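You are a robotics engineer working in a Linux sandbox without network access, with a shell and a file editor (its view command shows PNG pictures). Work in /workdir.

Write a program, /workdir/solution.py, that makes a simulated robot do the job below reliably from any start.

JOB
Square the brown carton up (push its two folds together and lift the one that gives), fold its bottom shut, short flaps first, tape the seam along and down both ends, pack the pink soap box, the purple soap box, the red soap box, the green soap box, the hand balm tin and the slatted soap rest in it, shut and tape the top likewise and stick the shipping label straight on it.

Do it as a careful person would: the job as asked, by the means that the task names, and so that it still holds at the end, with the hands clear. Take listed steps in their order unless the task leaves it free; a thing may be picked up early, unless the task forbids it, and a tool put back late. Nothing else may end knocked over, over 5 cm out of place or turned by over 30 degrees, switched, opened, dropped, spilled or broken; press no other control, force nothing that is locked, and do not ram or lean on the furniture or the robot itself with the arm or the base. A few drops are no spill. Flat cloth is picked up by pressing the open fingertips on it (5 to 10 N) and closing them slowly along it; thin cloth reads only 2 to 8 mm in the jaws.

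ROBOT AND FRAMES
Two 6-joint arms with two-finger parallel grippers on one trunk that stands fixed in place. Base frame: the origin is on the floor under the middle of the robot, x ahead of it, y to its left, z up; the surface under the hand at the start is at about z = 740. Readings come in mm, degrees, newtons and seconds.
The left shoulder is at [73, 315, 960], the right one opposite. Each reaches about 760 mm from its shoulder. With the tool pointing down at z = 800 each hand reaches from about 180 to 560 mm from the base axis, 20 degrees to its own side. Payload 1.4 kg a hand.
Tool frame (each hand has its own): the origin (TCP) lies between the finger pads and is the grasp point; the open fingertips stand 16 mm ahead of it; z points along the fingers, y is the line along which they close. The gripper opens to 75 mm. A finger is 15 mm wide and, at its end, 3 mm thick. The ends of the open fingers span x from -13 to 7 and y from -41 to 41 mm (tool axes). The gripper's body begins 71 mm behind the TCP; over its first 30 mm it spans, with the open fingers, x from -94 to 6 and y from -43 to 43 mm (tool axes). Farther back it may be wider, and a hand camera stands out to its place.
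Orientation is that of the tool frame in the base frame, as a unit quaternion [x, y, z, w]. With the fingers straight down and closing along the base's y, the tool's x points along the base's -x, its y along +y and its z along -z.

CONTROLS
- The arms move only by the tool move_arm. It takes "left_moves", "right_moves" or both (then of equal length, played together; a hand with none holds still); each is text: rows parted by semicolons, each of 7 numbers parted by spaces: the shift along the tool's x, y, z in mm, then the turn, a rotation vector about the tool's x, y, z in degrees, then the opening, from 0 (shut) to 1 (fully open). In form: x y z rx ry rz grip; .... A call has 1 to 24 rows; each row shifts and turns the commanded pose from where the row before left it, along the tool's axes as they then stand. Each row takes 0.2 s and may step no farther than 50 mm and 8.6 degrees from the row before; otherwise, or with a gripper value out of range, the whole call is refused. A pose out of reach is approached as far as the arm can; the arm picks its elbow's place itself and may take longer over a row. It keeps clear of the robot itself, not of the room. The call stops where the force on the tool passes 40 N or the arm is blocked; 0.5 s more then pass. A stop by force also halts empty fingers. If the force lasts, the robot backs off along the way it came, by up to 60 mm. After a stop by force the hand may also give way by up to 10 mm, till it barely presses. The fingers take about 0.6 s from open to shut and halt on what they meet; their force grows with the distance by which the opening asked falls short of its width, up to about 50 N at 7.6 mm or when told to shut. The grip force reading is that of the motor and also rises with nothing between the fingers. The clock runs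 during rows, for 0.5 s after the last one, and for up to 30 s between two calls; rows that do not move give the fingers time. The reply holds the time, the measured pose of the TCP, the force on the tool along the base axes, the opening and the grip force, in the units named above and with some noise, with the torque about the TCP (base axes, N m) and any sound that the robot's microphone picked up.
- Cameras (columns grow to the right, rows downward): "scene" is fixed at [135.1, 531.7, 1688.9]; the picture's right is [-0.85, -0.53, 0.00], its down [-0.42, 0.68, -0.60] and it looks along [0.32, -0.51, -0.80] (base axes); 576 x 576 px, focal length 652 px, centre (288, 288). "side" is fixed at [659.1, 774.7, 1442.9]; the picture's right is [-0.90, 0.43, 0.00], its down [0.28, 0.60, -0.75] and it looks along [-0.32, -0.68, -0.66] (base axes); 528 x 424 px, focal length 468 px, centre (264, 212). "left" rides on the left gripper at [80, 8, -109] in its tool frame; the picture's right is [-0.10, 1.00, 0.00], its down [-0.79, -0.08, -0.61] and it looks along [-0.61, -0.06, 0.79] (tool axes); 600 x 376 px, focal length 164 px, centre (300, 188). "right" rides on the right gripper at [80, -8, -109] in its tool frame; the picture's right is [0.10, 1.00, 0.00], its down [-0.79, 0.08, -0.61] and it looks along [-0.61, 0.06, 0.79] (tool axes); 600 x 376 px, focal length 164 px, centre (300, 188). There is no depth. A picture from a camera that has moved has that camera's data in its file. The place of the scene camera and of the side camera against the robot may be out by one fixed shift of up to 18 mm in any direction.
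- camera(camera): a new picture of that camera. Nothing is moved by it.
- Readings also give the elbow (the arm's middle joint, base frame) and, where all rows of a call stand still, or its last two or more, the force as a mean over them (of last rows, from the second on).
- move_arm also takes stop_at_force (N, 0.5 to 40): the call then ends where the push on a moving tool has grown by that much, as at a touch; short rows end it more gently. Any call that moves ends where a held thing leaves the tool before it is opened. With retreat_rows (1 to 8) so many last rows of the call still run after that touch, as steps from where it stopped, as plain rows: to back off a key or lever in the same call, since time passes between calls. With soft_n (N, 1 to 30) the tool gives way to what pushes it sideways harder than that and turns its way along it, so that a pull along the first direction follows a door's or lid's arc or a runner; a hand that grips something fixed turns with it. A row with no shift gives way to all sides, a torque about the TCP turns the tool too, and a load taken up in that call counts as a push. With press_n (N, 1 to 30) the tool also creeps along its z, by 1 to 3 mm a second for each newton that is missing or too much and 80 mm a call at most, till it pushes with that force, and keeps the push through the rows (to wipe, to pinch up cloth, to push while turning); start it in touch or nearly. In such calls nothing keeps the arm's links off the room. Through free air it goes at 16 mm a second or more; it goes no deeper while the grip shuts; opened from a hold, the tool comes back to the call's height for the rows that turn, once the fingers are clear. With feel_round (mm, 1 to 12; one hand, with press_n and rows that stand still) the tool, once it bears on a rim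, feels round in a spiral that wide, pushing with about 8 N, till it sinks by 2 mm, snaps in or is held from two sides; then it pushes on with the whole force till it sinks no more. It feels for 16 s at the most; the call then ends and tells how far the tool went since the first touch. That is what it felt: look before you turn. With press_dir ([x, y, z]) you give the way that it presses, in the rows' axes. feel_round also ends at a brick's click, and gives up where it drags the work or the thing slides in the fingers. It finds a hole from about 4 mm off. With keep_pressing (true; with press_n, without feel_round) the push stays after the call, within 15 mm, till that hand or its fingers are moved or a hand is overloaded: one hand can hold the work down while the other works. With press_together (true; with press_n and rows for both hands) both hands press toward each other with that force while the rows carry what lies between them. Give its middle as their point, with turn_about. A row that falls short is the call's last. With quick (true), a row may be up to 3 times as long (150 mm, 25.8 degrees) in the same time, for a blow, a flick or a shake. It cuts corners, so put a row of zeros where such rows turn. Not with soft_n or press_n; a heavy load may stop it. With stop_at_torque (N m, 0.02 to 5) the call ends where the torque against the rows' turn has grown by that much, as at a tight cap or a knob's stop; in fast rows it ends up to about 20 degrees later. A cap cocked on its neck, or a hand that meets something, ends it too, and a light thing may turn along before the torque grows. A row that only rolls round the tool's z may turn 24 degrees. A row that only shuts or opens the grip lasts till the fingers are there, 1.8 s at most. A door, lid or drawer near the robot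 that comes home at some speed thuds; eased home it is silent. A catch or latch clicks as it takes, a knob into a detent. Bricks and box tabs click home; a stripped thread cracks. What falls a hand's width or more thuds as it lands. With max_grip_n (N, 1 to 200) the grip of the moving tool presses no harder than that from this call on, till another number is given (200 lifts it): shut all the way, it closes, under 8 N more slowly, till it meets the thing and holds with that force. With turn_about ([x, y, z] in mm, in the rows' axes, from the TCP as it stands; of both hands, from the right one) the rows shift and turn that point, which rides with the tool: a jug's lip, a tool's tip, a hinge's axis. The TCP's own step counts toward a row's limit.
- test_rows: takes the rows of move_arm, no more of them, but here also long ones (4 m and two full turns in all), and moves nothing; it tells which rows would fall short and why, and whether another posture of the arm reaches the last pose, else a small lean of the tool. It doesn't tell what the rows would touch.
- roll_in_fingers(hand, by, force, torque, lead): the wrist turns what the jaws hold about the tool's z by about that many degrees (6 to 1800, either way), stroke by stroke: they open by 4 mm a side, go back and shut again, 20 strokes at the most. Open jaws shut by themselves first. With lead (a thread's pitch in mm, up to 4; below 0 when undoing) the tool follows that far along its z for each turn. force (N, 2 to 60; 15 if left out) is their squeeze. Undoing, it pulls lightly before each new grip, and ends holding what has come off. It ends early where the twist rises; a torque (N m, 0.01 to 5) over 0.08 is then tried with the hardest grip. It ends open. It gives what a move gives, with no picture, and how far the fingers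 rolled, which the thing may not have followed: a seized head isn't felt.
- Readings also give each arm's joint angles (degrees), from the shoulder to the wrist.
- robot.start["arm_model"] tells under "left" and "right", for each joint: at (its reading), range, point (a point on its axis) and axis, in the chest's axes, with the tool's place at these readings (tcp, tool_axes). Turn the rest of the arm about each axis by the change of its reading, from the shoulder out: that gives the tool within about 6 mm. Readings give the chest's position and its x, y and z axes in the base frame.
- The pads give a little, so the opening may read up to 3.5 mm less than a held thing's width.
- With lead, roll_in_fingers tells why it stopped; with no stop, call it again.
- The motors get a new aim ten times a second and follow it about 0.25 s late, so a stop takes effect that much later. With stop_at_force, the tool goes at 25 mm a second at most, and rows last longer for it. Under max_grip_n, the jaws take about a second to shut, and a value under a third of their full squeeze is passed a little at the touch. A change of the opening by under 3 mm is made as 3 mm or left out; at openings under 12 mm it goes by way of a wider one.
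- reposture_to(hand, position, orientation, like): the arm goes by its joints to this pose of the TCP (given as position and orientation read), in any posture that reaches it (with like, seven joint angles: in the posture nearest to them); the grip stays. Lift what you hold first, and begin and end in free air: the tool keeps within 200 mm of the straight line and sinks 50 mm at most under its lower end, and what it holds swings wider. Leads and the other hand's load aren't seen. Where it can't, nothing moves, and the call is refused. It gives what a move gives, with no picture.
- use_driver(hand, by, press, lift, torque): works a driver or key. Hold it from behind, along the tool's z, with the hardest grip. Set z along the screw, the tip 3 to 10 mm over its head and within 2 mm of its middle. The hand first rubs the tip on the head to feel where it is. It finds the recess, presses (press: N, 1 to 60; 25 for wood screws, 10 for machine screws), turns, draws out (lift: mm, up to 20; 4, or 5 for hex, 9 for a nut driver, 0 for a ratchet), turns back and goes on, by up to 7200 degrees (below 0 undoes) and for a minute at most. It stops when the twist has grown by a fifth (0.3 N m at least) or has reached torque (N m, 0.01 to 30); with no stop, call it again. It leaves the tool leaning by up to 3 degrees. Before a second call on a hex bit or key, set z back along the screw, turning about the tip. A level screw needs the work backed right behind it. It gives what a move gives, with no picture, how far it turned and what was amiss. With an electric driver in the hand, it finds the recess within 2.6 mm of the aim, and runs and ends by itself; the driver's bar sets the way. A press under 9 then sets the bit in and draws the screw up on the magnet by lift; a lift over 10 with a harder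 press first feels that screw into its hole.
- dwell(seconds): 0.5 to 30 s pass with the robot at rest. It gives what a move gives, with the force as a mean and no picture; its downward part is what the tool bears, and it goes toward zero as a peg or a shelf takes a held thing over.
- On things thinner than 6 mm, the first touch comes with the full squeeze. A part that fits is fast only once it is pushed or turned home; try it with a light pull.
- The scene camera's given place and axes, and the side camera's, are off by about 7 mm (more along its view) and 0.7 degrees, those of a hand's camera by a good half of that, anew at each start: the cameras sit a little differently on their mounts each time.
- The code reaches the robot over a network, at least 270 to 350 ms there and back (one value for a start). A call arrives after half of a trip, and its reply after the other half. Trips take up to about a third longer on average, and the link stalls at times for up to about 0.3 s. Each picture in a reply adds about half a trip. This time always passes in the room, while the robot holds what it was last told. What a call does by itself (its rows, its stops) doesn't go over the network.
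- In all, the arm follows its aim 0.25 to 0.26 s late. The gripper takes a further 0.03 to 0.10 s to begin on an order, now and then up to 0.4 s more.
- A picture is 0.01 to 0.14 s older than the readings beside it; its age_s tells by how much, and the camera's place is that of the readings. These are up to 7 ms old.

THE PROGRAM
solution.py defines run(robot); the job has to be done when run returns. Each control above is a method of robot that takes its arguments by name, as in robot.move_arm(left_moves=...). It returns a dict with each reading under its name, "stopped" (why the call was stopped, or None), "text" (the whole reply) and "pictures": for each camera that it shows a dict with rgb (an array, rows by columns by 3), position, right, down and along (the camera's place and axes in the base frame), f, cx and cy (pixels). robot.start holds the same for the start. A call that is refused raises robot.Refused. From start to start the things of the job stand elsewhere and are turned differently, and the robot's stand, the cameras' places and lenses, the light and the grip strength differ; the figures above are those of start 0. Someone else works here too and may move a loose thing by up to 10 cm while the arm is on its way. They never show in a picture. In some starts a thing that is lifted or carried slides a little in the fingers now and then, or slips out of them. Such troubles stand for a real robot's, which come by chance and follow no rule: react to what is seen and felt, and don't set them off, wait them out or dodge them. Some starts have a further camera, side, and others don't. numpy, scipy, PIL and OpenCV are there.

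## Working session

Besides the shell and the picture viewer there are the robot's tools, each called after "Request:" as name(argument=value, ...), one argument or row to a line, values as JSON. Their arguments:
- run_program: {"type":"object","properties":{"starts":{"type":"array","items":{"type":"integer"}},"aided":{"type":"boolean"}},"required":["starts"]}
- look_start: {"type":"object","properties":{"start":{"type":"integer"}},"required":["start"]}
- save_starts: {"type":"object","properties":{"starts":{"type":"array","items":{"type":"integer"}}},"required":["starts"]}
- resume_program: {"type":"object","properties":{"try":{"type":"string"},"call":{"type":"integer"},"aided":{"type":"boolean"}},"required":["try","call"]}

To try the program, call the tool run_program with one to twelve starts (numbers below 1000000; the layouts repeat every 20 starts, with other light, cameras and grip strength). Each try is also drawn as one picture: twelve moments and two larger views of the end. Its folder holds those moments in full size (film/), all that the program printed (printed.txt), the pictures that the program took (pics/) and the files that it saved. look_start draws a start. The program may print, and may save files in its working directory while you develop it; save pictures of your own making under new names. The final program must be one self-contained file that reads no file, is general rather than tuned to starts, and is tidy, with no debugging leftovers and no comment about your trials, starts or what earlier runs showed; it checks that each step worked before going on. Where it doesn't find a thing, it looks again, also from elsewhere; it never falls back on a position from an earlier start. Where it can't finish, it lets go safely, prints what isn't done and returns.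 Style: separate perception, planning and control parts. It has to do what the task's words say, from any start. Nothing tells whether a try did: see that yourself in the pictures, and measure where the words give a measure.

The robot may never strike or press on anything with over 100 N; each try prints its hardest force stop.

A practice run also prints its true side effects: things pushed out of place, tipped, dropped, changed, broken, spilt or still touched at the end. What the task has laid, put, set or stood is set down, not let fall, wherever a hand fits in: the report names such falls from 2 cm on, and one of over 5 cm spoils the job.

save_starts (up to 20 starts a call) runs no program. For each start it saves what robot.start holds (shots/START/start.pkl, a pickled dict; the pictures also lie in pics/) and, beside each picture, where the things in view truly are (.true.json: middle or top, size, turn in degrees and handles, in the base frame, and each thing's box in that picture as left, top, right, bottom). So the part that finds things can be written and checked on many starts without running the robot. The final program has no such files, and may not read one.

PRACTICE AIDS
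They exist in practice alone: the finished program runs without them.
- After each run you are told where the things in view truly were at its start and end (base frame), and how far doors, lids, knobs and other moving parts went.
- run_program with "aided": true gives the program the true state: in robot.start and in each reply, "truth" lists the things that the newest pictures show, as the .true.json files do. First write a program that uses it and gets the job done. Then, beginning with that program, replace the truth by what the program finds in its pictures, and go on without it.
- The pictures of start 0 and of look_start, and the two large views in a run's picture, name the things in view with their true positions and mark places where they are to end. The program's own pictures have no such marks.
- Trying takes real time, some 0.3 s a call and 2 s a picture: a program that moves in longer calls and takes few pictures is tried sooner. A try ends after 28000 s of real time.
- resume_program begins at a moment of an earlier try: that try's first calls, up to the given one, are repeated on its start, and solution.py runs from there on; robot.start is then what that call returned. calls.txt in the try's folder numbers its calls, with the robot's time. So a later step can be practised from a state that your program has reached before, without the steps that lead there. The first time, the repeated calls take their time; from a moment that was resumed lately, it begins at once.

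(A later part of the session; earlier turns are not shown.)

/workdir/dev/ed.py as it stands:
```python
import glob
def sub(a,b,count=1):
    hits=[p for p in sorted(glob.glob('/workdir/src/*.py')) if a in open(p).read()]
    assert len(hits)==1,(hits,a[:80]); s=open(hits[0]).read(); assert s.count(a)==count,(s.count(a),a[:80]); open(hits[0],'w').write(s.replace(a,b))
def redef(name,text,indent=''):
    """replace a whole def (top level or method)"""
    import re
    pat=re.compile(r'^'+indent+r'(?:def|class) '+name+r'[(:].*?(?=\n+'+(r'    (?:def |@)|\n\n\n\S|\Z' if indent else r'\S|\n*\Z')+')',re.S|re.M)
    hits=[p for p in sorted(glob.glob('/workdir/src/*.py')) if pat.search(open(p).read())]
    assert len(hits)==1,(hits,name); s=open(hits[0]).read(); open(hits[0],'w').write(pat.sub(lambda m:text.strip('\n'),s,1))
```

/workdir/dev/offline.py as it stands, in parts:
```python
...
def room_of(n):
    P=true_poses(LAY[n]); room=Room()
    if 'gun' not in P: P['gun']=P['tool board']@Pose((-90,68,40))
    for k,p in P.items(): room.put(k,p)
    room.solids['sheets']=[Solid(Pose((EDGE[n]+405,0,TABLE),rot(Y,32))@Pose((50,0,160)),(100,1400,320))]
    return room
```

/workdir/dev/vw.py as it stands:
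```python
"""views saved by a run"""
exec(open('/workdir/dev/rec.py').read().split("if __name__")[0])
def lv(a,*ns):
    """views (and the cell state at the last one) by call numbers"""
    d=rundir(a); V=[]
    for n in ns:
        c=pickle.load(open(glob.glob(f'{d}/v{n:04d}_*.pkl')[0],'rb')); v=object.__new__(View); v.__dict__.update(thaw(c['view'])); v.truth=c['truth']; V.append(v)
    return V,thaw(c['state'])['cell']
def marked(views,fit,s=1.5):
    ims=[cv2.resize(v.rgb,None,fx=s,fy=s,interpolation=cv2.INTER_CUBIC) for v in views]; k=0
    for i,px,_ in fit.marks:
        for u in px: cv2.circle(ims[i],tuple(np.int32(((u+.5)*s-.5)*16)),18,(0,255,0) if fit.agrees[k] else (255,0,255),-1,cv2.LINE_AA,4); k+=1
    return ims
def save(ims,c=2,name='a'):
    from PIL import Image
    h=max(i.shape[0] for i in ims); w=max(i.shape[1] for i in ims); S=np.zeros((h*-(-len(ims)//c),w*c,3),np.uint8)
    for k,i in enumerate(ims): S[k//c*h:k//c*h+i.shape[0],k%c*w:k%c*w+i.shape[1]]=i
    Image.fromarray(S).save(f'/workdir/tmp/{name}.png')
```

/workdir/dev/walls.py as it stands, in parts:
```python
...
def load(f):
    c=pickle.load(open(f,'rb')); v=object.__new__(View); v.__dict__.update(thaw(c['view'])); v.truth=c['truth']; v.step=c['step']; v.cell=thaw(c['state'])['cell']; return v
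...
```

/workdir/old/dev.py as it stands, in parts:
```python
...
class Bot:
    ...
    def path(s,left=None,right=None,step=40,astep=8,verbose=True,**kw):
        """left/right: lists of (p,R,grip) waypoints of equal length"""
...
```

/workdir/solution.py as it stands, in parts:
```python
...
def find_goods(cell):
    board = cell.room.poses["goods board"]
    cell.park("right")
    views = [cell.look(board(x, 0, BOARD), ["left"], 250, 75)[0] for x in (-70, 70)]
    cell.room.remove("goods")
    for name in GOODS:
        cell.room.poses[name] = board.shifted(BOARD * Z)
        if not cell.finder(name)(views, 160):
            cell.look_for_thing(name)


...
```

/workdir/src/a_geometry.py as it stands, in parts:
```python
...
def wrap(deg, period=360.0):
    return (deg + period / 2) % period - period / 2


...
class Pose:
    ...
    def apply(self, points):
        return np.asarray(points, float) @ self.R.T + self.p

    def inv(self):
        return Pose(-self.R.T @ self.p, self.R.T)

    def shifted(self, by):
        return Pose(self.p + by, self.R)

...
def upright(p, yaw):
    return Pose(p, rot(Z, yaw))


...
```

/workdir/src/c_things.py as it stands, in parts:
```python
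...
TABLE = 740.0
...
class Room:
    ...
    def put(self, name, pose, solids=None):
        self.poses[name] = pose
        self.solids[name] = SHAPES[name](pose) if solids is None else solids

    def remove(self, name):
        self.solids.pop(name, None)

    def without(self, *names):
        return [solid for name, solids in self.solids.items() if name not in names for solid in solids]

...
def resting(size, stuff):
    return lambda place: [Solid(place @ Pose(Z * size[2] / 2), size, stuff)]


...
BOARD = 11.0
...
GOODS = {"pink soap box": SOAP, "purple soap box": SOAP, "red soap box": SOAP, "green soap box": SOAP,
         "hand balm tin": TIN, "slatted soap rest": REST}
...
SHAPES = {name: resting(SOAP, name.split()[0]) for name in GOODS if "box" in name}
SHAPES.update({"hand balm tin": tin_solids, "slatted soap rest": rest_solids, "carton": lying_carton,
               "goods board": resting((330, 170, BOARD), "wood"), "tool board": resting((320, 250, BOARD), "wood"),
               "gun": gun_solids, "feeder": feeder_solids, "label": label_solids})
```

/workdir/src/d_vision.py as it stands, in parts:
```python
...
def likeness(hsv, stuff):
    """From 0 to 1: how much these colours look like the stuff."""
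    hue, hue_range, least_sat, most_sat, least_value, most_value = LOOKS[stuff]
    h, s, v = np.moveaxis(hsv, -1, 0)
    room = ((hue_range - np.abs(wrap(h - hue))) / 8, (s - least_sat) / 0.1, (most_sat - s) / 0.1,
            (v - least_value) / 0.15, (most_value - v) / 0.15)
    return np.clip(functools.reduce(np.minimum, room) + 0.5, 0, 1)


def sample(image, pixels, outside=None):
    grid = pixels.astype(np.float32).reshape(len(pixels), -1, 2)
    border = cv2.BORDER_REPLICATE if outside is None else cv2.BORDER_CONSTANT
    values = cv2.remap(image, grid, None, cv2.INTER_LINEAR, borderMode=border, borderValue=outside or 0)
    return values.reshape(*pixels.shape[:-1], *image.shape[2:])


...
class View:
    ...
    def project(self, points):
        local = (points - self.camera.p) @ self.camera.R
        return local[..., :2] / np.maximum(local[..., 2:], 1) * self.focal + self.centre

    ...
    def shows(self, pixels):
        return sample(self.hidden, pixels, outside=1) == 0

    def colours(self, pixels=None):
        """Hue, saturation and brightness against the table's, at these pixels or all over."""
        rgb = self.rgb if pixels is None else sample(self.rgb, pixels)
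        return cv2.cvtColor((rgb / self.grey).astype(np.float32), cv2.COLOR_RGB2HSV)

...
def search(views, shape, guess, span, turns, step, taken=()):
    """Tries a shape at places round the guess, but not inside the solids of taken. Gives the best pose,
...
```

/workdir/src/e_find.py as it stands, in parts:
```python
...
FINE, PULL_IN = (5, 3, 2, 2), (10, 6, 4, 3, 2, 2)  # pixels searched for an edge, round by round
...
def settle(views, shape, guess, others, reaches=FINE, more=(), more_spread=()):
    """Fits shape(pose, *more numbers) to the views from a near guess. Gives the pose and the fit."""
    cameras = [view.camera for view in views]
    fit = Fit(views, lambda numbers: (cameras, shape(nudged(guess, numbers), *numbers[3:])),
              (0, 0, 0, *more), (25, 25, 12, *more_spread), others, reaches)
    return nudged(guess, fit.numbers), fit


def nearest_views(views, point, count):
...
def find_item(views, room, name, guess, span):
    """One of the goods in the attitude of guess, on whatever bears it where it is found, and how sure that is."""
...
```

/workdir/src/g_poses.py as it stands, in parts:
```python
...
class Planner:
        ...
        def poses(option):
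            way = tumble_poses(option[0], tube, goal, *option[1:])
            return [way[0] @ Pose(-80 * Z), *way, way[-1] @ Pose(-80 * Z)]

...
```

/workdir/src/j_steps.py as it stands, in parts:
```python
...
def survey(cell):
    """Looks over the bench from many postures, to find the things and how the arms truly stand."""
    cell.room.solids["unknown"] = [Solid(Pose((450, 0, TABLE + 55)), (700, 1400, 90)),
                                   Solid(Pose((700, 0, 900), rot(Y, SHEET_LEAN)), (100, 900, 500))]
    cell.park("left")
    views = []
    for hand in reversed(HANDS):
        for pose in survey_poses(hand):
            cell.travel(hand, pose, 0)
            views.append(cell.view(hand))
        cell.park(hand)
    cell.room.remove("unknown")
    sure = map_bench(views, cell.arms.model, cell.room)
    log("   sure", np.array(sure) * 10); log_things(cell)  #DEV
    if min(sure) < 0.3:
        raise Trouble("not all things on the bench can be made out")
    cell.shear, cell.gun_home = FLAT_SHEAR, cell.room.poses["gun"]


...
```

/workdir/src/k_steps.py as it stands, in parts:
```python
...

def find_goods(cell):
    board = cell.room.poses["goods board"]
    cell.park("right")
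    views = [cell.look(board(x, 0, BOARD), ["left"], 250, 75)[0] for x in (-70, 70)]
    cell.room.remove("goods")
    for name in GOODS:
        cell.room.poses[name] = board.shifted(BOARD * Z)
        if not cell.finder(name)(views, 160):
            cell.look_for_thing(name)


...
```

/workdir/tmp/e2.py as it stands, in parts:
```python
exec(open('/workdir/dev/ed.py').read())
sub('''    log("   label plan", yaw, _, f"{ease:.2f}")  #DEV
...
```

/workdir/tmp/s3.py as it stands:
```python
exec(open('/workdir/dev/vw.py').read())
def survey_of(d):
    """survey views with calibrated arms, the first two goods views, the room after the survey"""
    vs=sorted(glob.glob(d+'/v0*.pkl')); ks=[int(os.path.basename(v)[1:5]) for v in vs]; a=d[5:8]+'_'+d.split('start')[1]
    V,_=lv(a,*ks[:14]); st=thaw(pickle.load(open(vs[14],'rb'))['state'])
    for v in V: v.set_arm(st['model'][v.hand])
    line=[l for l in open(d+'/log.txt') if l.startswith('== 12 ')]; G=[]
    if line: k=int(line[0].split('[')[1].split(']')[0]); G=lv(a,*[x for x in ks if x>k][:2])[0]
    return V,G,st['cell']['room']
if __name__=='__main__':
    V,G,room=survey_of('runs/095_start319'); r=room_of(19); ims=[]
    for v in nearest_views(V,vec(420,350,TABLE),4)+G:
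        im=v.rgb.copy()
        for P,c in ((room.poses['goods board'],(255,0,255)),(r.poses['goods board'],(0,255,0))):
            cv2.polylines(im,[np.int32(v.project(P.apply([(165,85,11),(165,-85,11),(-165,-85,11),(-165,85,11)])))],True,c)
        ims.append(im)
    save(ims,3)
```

View /workdir/tmp/a.png

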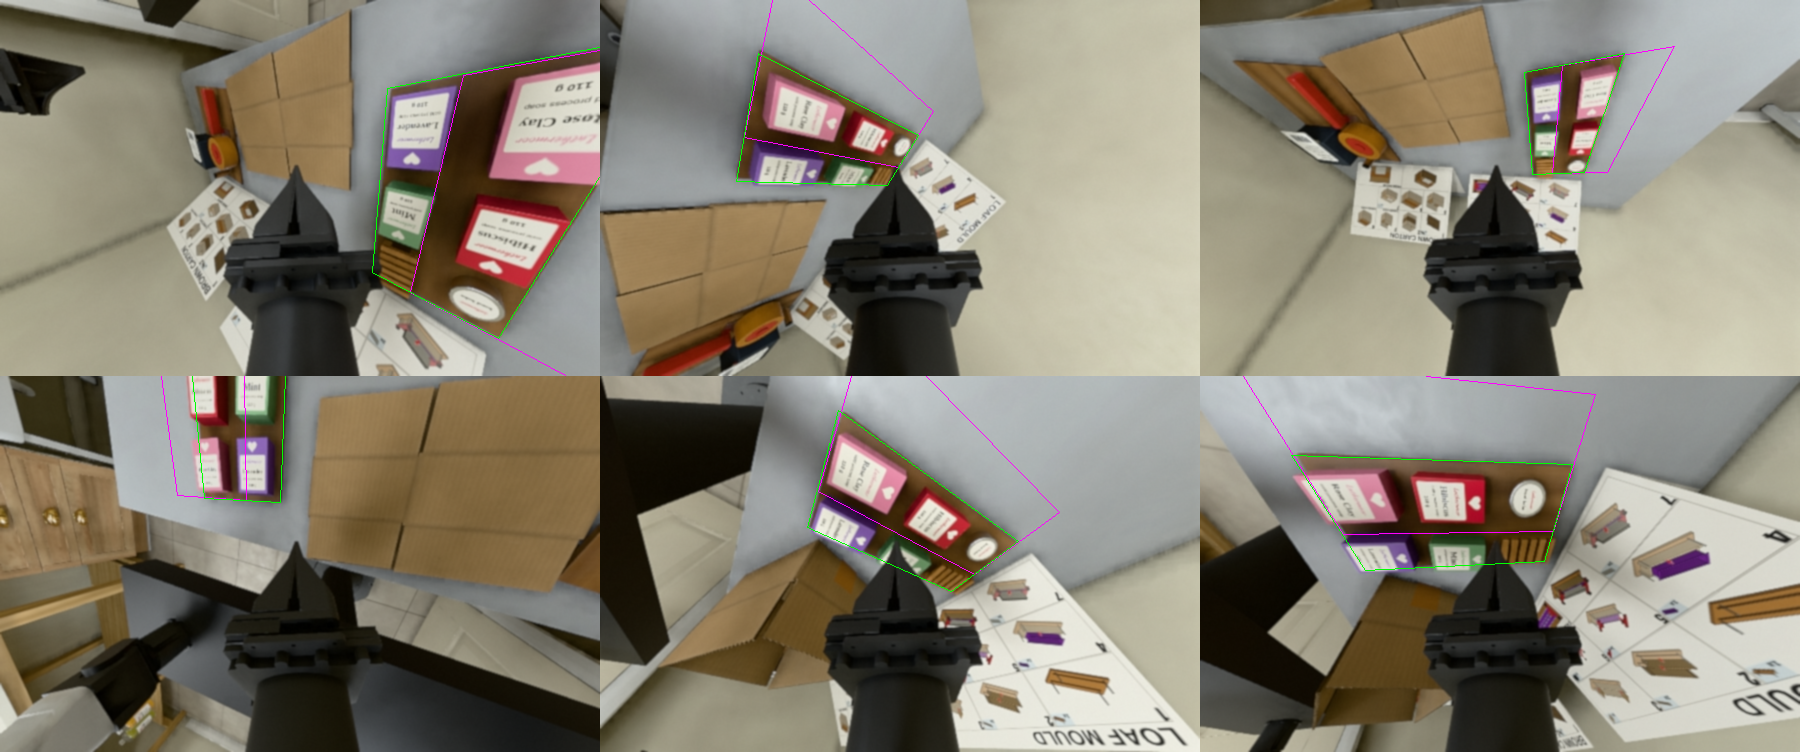

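```bash
cd /workdir && grep -n "stuff\b\|stuffs" src/d_vision.py | cut -c1-170; cat > tmp/e3.py <<'E'
exec(open('/workdir/dev/ed.py').read())
sub('''    """From 0 to 1: how much these colours look like the stuff."""
''','''    """From 0 to 1: how much these colours look like the stuff."""
    if stuff == "laden wood":
        return np.max([likeness(hsv, part) for part in ("wood", "pink", "red", "purple", "green")], axis=0)
''')
sub('''"goods board": resting((330, 170, BOARD), "wood"), "tool board"''','''"goods board": resting((330, 170, BOARD), "laden wood"), "tool board"''')
E
python3 tmp/e3.py; cat > tmp/s4.py <<'E'
exec(open('/workdir/tmp/s3.py').read().split("if __name__")[0])
for d in sorted(glob.glob('runs/09[135]_start*'))[int(sys.argv[1])::2]:
    V,G,room=survey_of(d); n=int(d.split('start')[1]); b=room_of(n%20).poses['goods board']; out=[]
    for k in ('goods','sheets','wall','goods board'): room.remove(k)
    for stuff in ('wood','laden wood'):
        SHAPES['goods board']=resting((330,170,BOARD),stuff); guess=upright((420,350,TABLE),0); NV=nearest_views(V,guess.p,4)
        p,c=search(NV,SHAPES['goods board'],guess,190,list(range(-90,90,3)),6)
        a,fit=settle(NV,SHAPES['goods board'],p,room.without('table'),FINE,(),())
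        out.append(f"{b.inv().apply(a.p)[:2].round()} {wrap(a.yaw-b.yaw,180):.0f} c{c:.2f} s{fit.share:.2f}")
    print(d[5:],*out,sep=' | ')
E
(python3 tmp/s4.py 0 > tmp/o1 & python3 tmp/s4.py 1 > tmp/o2; wait); sort tmp/o1 tmp/o2
```

```text
4:# How stuff looks once the table is made grey: hue and its range, then the limits of saturation and of brightness
13:def likeness(hsv, stuff):
14:    """From 0 to 1: how much these colours look like the stuff."""
15:    hue, hue_range, least_sat, most_sat, least_value, most_value = LOOKS[stuff]
120:    """Where the view should show the solids' borders against other stuff:
124:        if solid.stuff:
139:    stuffs = np.array([solid.stuff or "" for solid in solids + others] + [""])
141:    behind = stuffs[np.where(np.isfinite(beyond.min(axis=0)), beyond.argmin(axis=0), -1)]
144:    keep = (before.min(axis=0) > 0.985) & (behind != stuffs[owners])
148:def match_edges(view, pixels, normals, stuffs, reach):
149:    """How far along each normal the stuff truly ends, and how plainly (0 to 1)."""
155:    for stuff in set(stuffs):
156:        like[stuffs == stuff] = likeness(hsv[stuffs == stuff], stuff)
212:        stuffs = np.array([solid.stuff or "" for solid in solids])
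221:                miss, how = match_edges(view, pixels, normals, stuffs[owners], reach)
243:    and by how much its stuff lies more inside its outline than outside (0 to 1)."""
247:    stuffs = np.array([solid.stuff or "" for solid in shape(guess)])
250:        maps = {stuff: np.where(view.hidden, np.nan, cv2.GaussianBlur(likeness(hsv, stuff), (0, 0), 1)).astype(np.float32)
251:                for stuff in set(stuffs) - {""}}
255:            for stuff, like in maps.items():
256:                own = stuffs[owners] == stuff
091_start106 | [-5. -2.] 1 c0.50 s0.64 | [-5. -2.] 1 c0.52 s0.71
091_start109 | [-1.  1.] 0 c0.44 s0.53 | [-1.  0.] 0 c0.52 s0.60
091_start114 | [-0. -4.] -0 c0.39 s0.59 | [-0. -3.] -0 c0.45 s0.73
091_start116 | [-5. -1.] 0 c0.50 s0.55 | [-7. -1.] 0 c0.51 s0.65
091_start117 | [1. 3.] 0 c0.52 s0.68 | [1. 3.] 0 c0.49 s0.76
091_start121 | [-3.  1.] 0 c0.46 s0.67 | [-3.  1.] 0 c0.54 s0.77
091_start123 | [-1.  2.] -0 c0.43 s0.59 | [-1.  2.] -0 c0.46 s0.67
091_start125 | [2. 0.] -1 c0.44 s0.51 | [2. 0.] -1 c0.43 s0.56
091_start128 | [0. 1.] -1 c0.40 s0.52 | [3. 0.] -1 c0.48 s0.57
091_start130 | [-1.  2.] 0 c0.43 s0.51 | [-1.  2.] 0 c0.51 s0.61
091_start133 | [-2.  1.] -0 c0.46 s0.61 | [-2.  1.] -0 c0.52 s0.66
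091_start138 | [1. 2.] -1 c0.36 s0.49 | [2. 2.] -1 c0.45 s0.64
093_start200 | [-1.  2.] 0 c0.42 s0.63 | [-1.  2.] 0 c0.45 s0.72
093_start202 | [0. 1.] -0 c0.37 s0.45 | [0. 1.] -0 c0.45 s0.54
093_start204 | [-2.  3.] -1 c0.46 s0.57 | [-2.  3.] -1 c0.48 s0.62
093_start206 | [-6. -1.] 1 c0.50 s0.63 | [-6. -1.] 1 c0.50 s0.70
093_start207 | [-1.  2.] -0 c0.47 s0.58 | [-1.  2.] -0 c0.48 s0.65
093_start210 | [-1.  2.] 0 c0.45 s0.55 | [-0.  1.] 0 c0.53 s0.64
093_start211 | [-2.  1.] 0 c0.45 s0.60 | [-1.  1.] 0 c0.56 s0.70
093_start212 | [1. 3.] 0 c0.44 s0.58 | [0. 3.] 0 c0.42 s0.63
093_start215 | [ 2. -1.] -0 c0.47 s0.64 | [ 2. -1.] -0 c0.51 s0.73
093_start216 | [-6.  1.] 0 c0.48 s0.51 | [-8.  1.] 0 c0.50 s0.57
093_start217 | [1. 0.] 0 c0.50 s0.68 | [0. 0.] 0 c0.51 s0.76
093_start219 | [0. 1.] -1 c0.35 s0.58 | [0. 1.] -1 c0.49 s0.65
095_start301 | [-2. -1.] 0 c0.42 s0.65 | [-2. -1.] 0 c0.54 s0.71
095_start303 | [2. 1.] -0 c0.36 s0.49 | [2. 1.] -0 c0.41 s0.56
095_start305 | [ 0. -2.] -1 c0.38 s0.51 | [-0. -2.] -1 c0.35 s0.55
095_start308 | [ 2. -0.] -1 c0.44 s0.62 | [ 2. -0.] -1 c0.54 s0.72
095_start309 | [-2.  2.] 0 c0.48 s0.59 | [-2.  2.] 0 c0.53 s0.66
095_start310 | [-3. -0.] 0 c0.45 s0.54 | [-3. -0.] 0 c0.59 s0.61
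095_start311 | [1. 1.] 0 c0.40 s0.52 | [1. 1.] 0 c0.49 s0.62
095_start313 | [-1.  0.] -0 c0.43 s0.58 | [-1. -0.] -0 c0.46 s0.64
095_start314 | [-0. -6.] -0 c0.33 s0.59 | [-0. -5.] -0 c0.40 s0.72
095_start316 | [-4. -1.] 0 c0.50 s0.57 | [-5. -1.] 0 c0.51 s0.57
095_start318 | [3. 2.] -1 c0.34 s0.49 | [3. 2.] -1 c0.45 s0.64
095_start319 | [ 2. 69.] -1 c0.35 s0.34 | [2. 1.] -0 c0.50 s0.65
```

```bash
cd /workdir && python3 - <<'E'
exec(open('/workdir/dev/ed.py').read())
sub('if min(sure) < 0.3:','if min(sure) < 0.35:')
E
cat > tmp/s5.py <<'E'
exec(open('/workdir/tmp/s3.py').read().split("if __name__")[0])
ims=[]
for d in sorted(glob.glob('runs/09[135]_start*')):
    V,G,room=survey_of(d); n=int(d.split('start')[1]); r=room_of(n%20); out=[]
    for name in ('pink soap box','red soap box'):
        P=r.poses[name]; pts=P.apply([(x,y,31) for x in np.arange(-36,37,3) for y in (-23,23)]+[(x,y,31) for x in (-37,37) for y in np.arange(-22,23,3)])
        for v in G:
            px=v.project(pts); ok=v.shows(px)
            if ok.sum()<20: out.append('-'); continue
            c=v.colours(px[ok][:,None])[:,0]; c=c[(abs(wrap(c[:,0]-350))<30)&(c[:,1]>0.12)]
            out.append(f"{wrap(np.median(wrap(c[:,0]))):.0f} {np.percentile(c[:,1],70):.2f} {np.median(c[:,2]):.2f}" if len(c)>5 else '?')
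    print(d[5:8],n,*out,sep=' | ')
    if n==311: ims=[v.rgb for v in G]+[(255*np.dstack([likeness(v.colours(),'red'),likeness(v.colours(),'pink'),0*v.hidden])).astype(np.uint8) for v in G]
save(ims,2)
E
python3 tmp/s5.py; sed -n '/def _table_colour/,/^def outline/p;/def colours/,/def _table/p' src/d_vision.py | head -30
```

```text
091 | 106 | -14 0.31 1.35 | - | 3 0.71 1.20 | -4 0.75 1.31
091 | 109 | -20 0.34 1.47 | - | -0 0.66 1.39 | -5 0.74 1.38
091 | 114 | -16 0.33 1.35 | - | -0 0.70 1.00 | -1 0.71 1.10
091 | 116 | -17 0.36 1.28 | - | 3 0.76 1.05 | -3 0.82 1.16
091 | 117 | -16 0.37 1.31 | - | -4 0.75 1.17 | -5 0.75 1.19
091 | 121 | -17 0.33 1.46 | -20 0.25 1.47 | 3 0.71 1.32 | -4 0.76 1.40
091 | 123 | -15 0.36 1.49 | -15 0.34 1.65 | -0 0.70 1.37 | -6 0.75 1.49
091 | 125 | -17 0.36 1.58 | -18 0.38 1.66 | -4 0.84 1.32 | -6 0.76 1.46
091 | 128 | -14 0.38 1.29 | -14 0.36 1.40 | 2 0.72 1.27 | -4 0.77 1.29
091 | 130 | -18 0.34 1.49 | - | 2 0.66 1.35 | -4 0.75 1.22
091 | 133 | -18 0.33 1.66 | -18 0.32 1.65 | 3 0.71 1.52 | -4 0.75 1.56
091 | 138 | -18 0.35 1.47 | -32 0.17 1.50 | 1 0.65 1.28 | -5 0.76 1.42
093 | 200 | -16 0.37 1.58 | -17 0.26 1.76 | 0 0.72 1.44 | -5 0.78 1.63
093 | 202 | -14 0.37 1.61 | -11 0.35 1.57 | -0 0.73 1.42 | 1 0.69 1.55
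093 | 204 | -19 0.32 1.38 | - | 3 0.61 1.22 | -2 0.76 1.27
093 | 206 | -26 0.39 1.43 | - | -3 0.76 1.35 | -5 0.81 1.35
093 | 207 | -16 0.33 1.37 | - | 0 0.71 1.26 | -4 0.74 1.32
093 | 210 | -14 0.34 1.17 | - | 3 0.67 1.11 | -4 0.74 1.11
093 | 211 | -17 0.36 1.55 | -22 0.16 1.55 | -1 0.71 1.34 | -6 0.78 1.36
093 | 212 | -13 0.38 1.39 | -12 0.37 1.35 | -4 0.74 1.24 | -3 0.76 1.24
093 | 215 | - | -11 0.35 1.43 | -7 0.84 1.46 | -4 0.69 1.51
093 | 216 | -15 0.40 1.52 | - | 8 0.78 1.30 | -4 0.83 1.25
093 | 217 | -17 0.32 1.25 | - | -0 0.68 1.19 | -3 0.70 1.26
093 | 219 | -15 0.36 1.29 | -15 0.33 1.42 | -0 0.67 1.20 | -6 0.72 1.38
095 | 301 | -27 0.30 1.55 | ? | 1 0.74 1.44 | -4 0.80 1.51
095 | 303 | -19 0.32 1.59 | -21 0.29 1.59 | -1 0.69 1.55 | -5 0.68 1.57
095 | 305 | -14 0.36 1.69 | -10 0.36 1.73 | -1 0.80 1.63 | -6 0.34 1.75
095 | 308 | -15 0.37 1.28 | -14 0.35 1.15 | -0 0.74 1.15 | -4 0.57 1.17
095 | 309 | -18 0.37 1.31 | - | -0 0.71 1.17 | -5 0.80 1.25
095 | 310 | -19 0.32 1.30 | - | -0 0.70 1.24 | -4 0.73 1.26
095 | 311 | ? | ? | -3 0.62 1.10 | -6 0.64 1.14
095 | 313 | -17 0.35 1.76 | -19 0.26 1.62 | -1 0.70 1.62 | -5 0.75 1.59
095 | 314 | -15 0.33 1.49 | - | 1 0.67 1.16 | -0 0.73 1.16
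095 | 316 | -24 0.28 1.24 | - | 1 0.70 1.11 | -7 0.79 1.24
095 | 318 | -18 0.32 1.31 | ? | -1 0.69 1.19 | -6 0.73 1.31
095 | 319 | -11 0.38 1.46 | -14 0.37 1.24 | 3 0.63 1.29 | -2 0.71 1.16
    def colours(self, pixels=None):
        """Hue, saturation and brightness against the table's, at these pixels or all over."""
        rgb = self.rgb if pixels is None else sample(self.rgb, pixels)
        return cv2.cvtColor((rgb / self.grey).astype(np.float32), cv2.COLOR_RGB2HSV)

    def _table_colour(self):
    def _table_colour(self):
        """The table is the bluest of what fills much of the view down."""
        spots = np.stack(np.meshgrid(np.arange(300, 560, 4.0), np.arange(-450, 450, 4.0), [TABLE]), -1)[:, :, 0]
        pixels = self.project(spots)
        rgb = sample(self.rgb, pixels)[self.shows(pixels)].astype(float) + 1
        rgb = rgb[rgb.min(axis=1) > 50]
        warmth = rgb[:, :2].sum(axis=1) / rgb[:, 2]
        low, high = np.percentile(warmth, (8, 35))
        return np.median(rgb[(warmth >= low) & (warmth <= high)], axis=0)


# --------------------------------------------------------------------------------------
# Perception: fitting solids to pictures
# --------------------------------------------------------------------------------------
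def rim_points(solid, eye, spacing):
    """Points on a solid's outline as seen from eye, the edges' directions, and ways out of the solid (all local)."""
    half = solid.size / 2
    if solid.drum:
        angles = np.linspace(0, 2 * np.pi, max(8, int(2 * np.pi * half[0] / spacing)), endpoint=False)
        out = np.c_[np.cos(angles), np.sin(angles), 0 * angles]
        near_side = out @ eye > half[0]
        height = np.where(near_side, -1, 1) * np.sign(eye[2]) * half[2]
        return out * half[0] + np.outer(height, Z), np.cross(Z, out), out + np.outer(np.sign(height), Z)
    points, ways, outs = [], [], []
```

View /workdir/tmp/a.png

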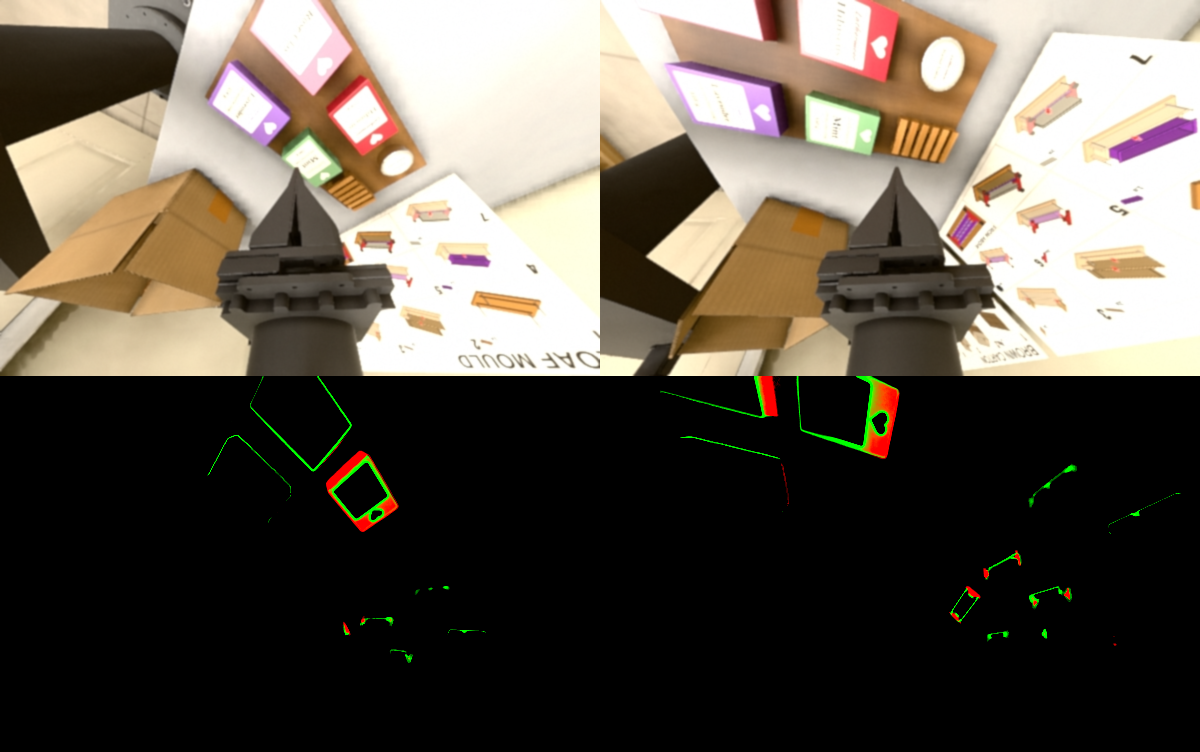

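```bash
cd /workdir && cat > tmp/s6.py <<'E'
exec(open('/workdir/tmp/s3.py').read().split("if __name__")[0])
V,G,room=survey_of('runs/095_start311'); v=G[0]
print('grey',v.grey)
for nm,px in (('pink',(340,50)),('pink',(315,80)),('red',(388,125)),('red',(368,143)),('purple',(278,120)),('table',(230,170)),('table',(420,80)),('green',(335,170)),('wood',(330,100))):
    print(nm,v.rgb[px[1],px[0]],v.colours()[px[1],px[0]].round(2))
for d in sorted(glob.glob('runs/09[135]_start*')):
    n=int(d.split('start')[1]); V,G,room=survey_of(d); r=room_of(n%20); P=r.poses['pink soap box']; v=G[0]
    out=[]
    for name in ('pink soap box','red soap box'):
        P=r.poses[name]; cs=[]
        for v in G:
            pts=P.apply([(x,y,31) for x in (-33,-30,30,33) for y in (-20,-16,16,20)]); px=v.project(pts); ok=v.shows(px)
            if ok.sum()>4: cs.append(np.c_[sample(v.rgb,px[ok][:,None])[:,0],v.colours(px[ok][:,None])[:,0]])
        c=np.vstack(cs); c=c[np.argsort(c[:,1]/c[:,0])[len(c)//5]]; out.append(f"{c[:3].astype(int)} h{wrap(c[3]):.0f} s{c[4]:.2f} v{c[5]:.2f}")
    if c[0]>225 or n==311: print(n,G[0].grey.astype(int),*out,sep=' | ')
E
python3 tmp/s6.py; sed -n '/^def match_edges/,/^class Fit/p' src/d_vision.py
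```

```text
grey [223. 214. 201.]
pink [255 209 223] [312.2   0.2   1.1]
pink [255 208 224] [310.2   0.2   1.1]
red [255  90  96] [355.3   0.6   1.1]
red [247  92  95] [356.2   0.6   1.1]
purple [217 154 249] [269.3   0.4   1.2]
table [235 226 213] [216.9   0.    1.1]
table [253 254 249] [209.9   0.1   1.2]
green [166 208 141] [110.5   0.3   1. ]
wood [140  83  46] [23.9  0.6  0.6]
109 | [172 165 156] | [255 155 173] h-19 s0.37 v1.48 | [232  56  61] h-3 s0.75 v1.35
116 | [198 189 174] | [255 152 165] h-18 s0.38 v1.29 | [254  43  56] h-5 s0.82 v1.28
121 | [171 170 161] | [255 168 185] h-19 s0.34 v1.49 | [240  57  67] h-5 s0.76 v1.40
138 | [163 160 155] | [242 152 173] h-19 s0.36 v1.48 | [233  54  67] h-5 s0.76 v1.43
206 | [173 174 170] | [254 180 207] h-25 s0.30 v1.47 | [248  46  66] h-6 s0.82 v1.43
207 | [183 178 168] | [255 154 168] h-15 s0.38 v1.39 | [235  57  62] h-3 s0.75 v1.28
215 | [152 153 149] | [240 142 167] h-18 s0.41 v1.58 | [234  30  56] h-8 s0.87 v1.54
216 | [163 161 153] | [244 144 162] h-16 s0.40 v1.50 | [229  33  51] h-6 s0.85 v1.40
301 | [165 154 134] | [254 170 175] h-28 s0.28 v1.54 | [255  50  56] h-5 s0.79 v1.55
303 | [159 155 143] | [254 169 182] h-22 s0.32 v1.60 | [240  58  61] h-3 s0.75 v1.51
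305 | [141 139 125] | [238 138 145] h-14 s0.41 v1.69 | [232  40  52] h-6 s0.83 v1.65
310 | [194 187 168] | [253 159 165] h-17 s0.35 v1.30 | [246  65  63] h-2 s0.73 v1.27
311 | [223 214 201] | [255 208 224] h-50 s0.15 v1.14 | [254  85  96] h-7 s0.65 v1.14
def match_edges(view, pixels, normals, stuffs, reach):
    """How far along each normal the stuff truly ends, and how plainly (0 to 1)."""
    steps = np.arange(-reach - 2, reach + 2.01, 0.5)
    line = pixels[:, None] + steps[None, :, None] * normals[:, None]
    lab = cv2.cvtColor(sample(view.rgb, line).astype(np.float32) / 255, cv2.COLOR_RGB2Lab) * (0.6, 1, 1)
    change = np.linalg.norm(lab[:, 5:-3] - lab[:, 3:-5], axis=2) * view.shows(line[:, 4:-4])
    hsv, like = view.colours(line), np.zeros(line.shape[:2])
    for stuff in set(stuffs):
        like[stuffs == stuff] = likeness(hsv[stuffs == stuff], stuff)
    inside, outside = np.maximum(like[:, :-8], like[:, 2:-6]), like[:, 8:]
    steps, rows = steps[4:-4], np.arange(len(pixels))
    merit = change * (0.1 + inside) * (1.3 - outside) * np.exp(-0.5 * (steps / reach) ** 2)
    best = np.clip(merit.argmax(axis=1), 1, len(steps) - 2)
    for _ in range(2):
        rise = np.sign(change[rows, best + 1] - change[rows, best - 1]).astype(int)
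        best = np.clip(best + rise * (change[rows, best + rise] > change[rows, best]), 1, len(steps) - 2)
    a, b, c = (change[rows, best + i] for i in (-1, 0, 1))
    between = np.clip(0.5 * (a - c) / np.minimum(a - 2 * b + c, -1e-6), -1, 1)
    return steps[best] + 0.5 * between, np.clip(b / 4, 0, 1) * np.clip(0.2 + inside[rows, best], 0, 1)


def twists(poses, moved):
    """The small motions (turn in radians, shift at the origin) that take poses to moved."""
    turn = Rotation.from_matrix([b.R @ a.R.T for a, b in zip(poses, moved)]).as_rotvec()
    shift = np.array([b.p - a.p for a, b in zip(poses, moved)])
    return np.c_[turn, shift - np.cross(turn, [a.p for a in poses])]


class Fit:
```

```bash
cd /workdir && cat > tmp/s7.py <<'E'
exec(open('/workdir/tmp/s3.py').read().split("if __name__")[0])
S=[]
for d in sorted(glob.glob('runs/09[135]_start*'))[int(sys.argv[1])::2]:
    V,G,room=survey_of(d); n=int(d.split('start')[1]); r=room_of(n%20); out=[]
    if not G: continue
    _,cell=lv(d[5:8]+'_'+str(n),[int(os.path.basename(v)[1:5]) for v in sorted(glob.glob(d+'/v0*.pkl')) if pickle.load(open(v,'rb'))['step']=='find_goods' or pickle.load(open(v,'rb'))['step']==12][0]); room=cell['room']
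    if n==319: room.put('goods board',r.poses['goods board'])
    room.remove('goods'); board=room.poses['goods board']
    for name in ORDER if 'ORDER' in globals() else sorted(GOODS,key=lambda name:'red' not in name):
        p,s=find_item(G,room,name,board.shifted(BOARD*Z),160); e=np.linalg.norm(p.p-r.poses[name].p); S.append(s)
        if s>=0.55: room.put(name,p)
        if s<0.62 or e>7: out.append(f"{name[:4]} e{e:.0f} s{s:.2f}")
    if out: print(n,*out,sep=' | ')
print('mean',np.mean(S))
E
(python3 tmp/s7.py 0 > tmp/o1 & python3 tmp/s7.py 1 > tmp/o2; wait); sort tmp/o1 tmp/o2
cat > tmp/e4.py <<'E'
exec(open('/workdir/dev/ed.py').read())
sub('''        return cv2.cvtColor((rgb / self.grey).astype(np.float32), cv2.COLOR_RGB2HSV)
''','''        balanced = (rgb / self.grey).astype(np.float32)
        balanced[(rgb[..., 0] > 250) & (balanced[..., 0] > 1.08 * balanced[..., 1]), 0] *= 1.15  # overexposed reds
        return cv2.cvtColor(balanced, cv2.COLOR_RGB2HSV)
''')
sub('''    for name in GOODS:
        cell.room.poses[name] = board''','''    for name in sorted(GOODS, key=lambda name: "red" not in name):  # in bright light, red could pass for pink
        cell.room.poses[name] = board''')
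E
python3 tmp/e4.py; echo AFTER; (python3 tmp/s7.py 0 > tmp/o1 & python3 tmp/s7.py 1 > tmp/o2; wait); sort tmp/o1 tmp/o2
```

```text
109 | pink e60 s0.33
116 | pink e16 s0.54
125 | pink e59 s0.50
130 | pink e1 s0.60
202 | pink e18 s0.50
204 | slat e19 s0.69
207 | pink e1 s0.56
210 | pink e59 s0.37
215 | pink e59 s0.46 | slat e16 s0.97
305 | pink e57 s0.53
311 | pink e35 s0.39
316 | pink e4 s0.60
mean 0.8955159398788937
mean 0.9000923382574308
AFTER
109 | pink e60 s0.43
116 | pink e4 s0.60
125 | pink e59 s0.50
130 | pink e1 s0.60
202 | pink e18 s0.49
204 | slat e19 s0.69
207 | pink e2 s0.57
210 | pink e59 s0.37
215 | pink e59 s0.33 | slat e16 s0.97
305 | pink e57 s0.53
311 | pink e2 s0.53
mean 0.8991181709334207
mean 0.900928856073122
```

```bash
cd /workdir && python3 - <<'E'
exec(open('/workdir/dev/ed.py').read())
sub('["left"], 250, 75)[0] for x in (-70, 70)]','["left"], 300, 75)[0] for x in (-80, 80)]')
E
./dr | sed 's/fold_long_f m-0 g99 a27 | //; s/tape_seam m[-0-9]* g[-0-9]to a[0-9]* | //g; s/fetch_gun m[-0-9]* g[0-9]to a[0-9]* | //' | head -24; ./mk final; python3 -m pyflakes solution.py 2>&1 | head; wc solution.py; awk 'length>125' solution.py | wc -l; grep -n "log(\|truth\|DEV\|open(\|pickle" solution.py
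```

```text
0 | 512s
1 | 512s
2 | 536s
3 | 513s
4 | stick_label m3 g-3la a62 | 529s
5 | stick_label m1 g-3la a61 | 521s
6 | return_gun m10 g2to a99 | 536s
7 | square_up m10 g0ro a94 | 547s
8 | tape_seam m10 g-0to a15 | 514s
9 | 528s
from left carton sight_gun run_tape 20 11 11
to right robot peel_label stick_label 2 6 10
from right wall bring_gun sight_gun 6 10 12
to right wall peel_label stick_label 1 6 6
from right wall lay_label stick_label 2 -2 6
10 | 510s
11 | return_gun m2 g6to a99 | 520s
12 | 524s
13 | 511s
14 | return_gun m3 g7to a99 | 543s
15 | pack the sl m13 g5go a90 | 514s
16 | tape_seam m10 g-4ro a19 | stick_label m3 g-2la a65 | 547s
17 | square_up m10 g-1ro a93 | stand_up m5 g1ro a99 | 543s
18 | 515s
python3.13: No module named pyflakes
  2588  15128 124242 solution.py
9
```

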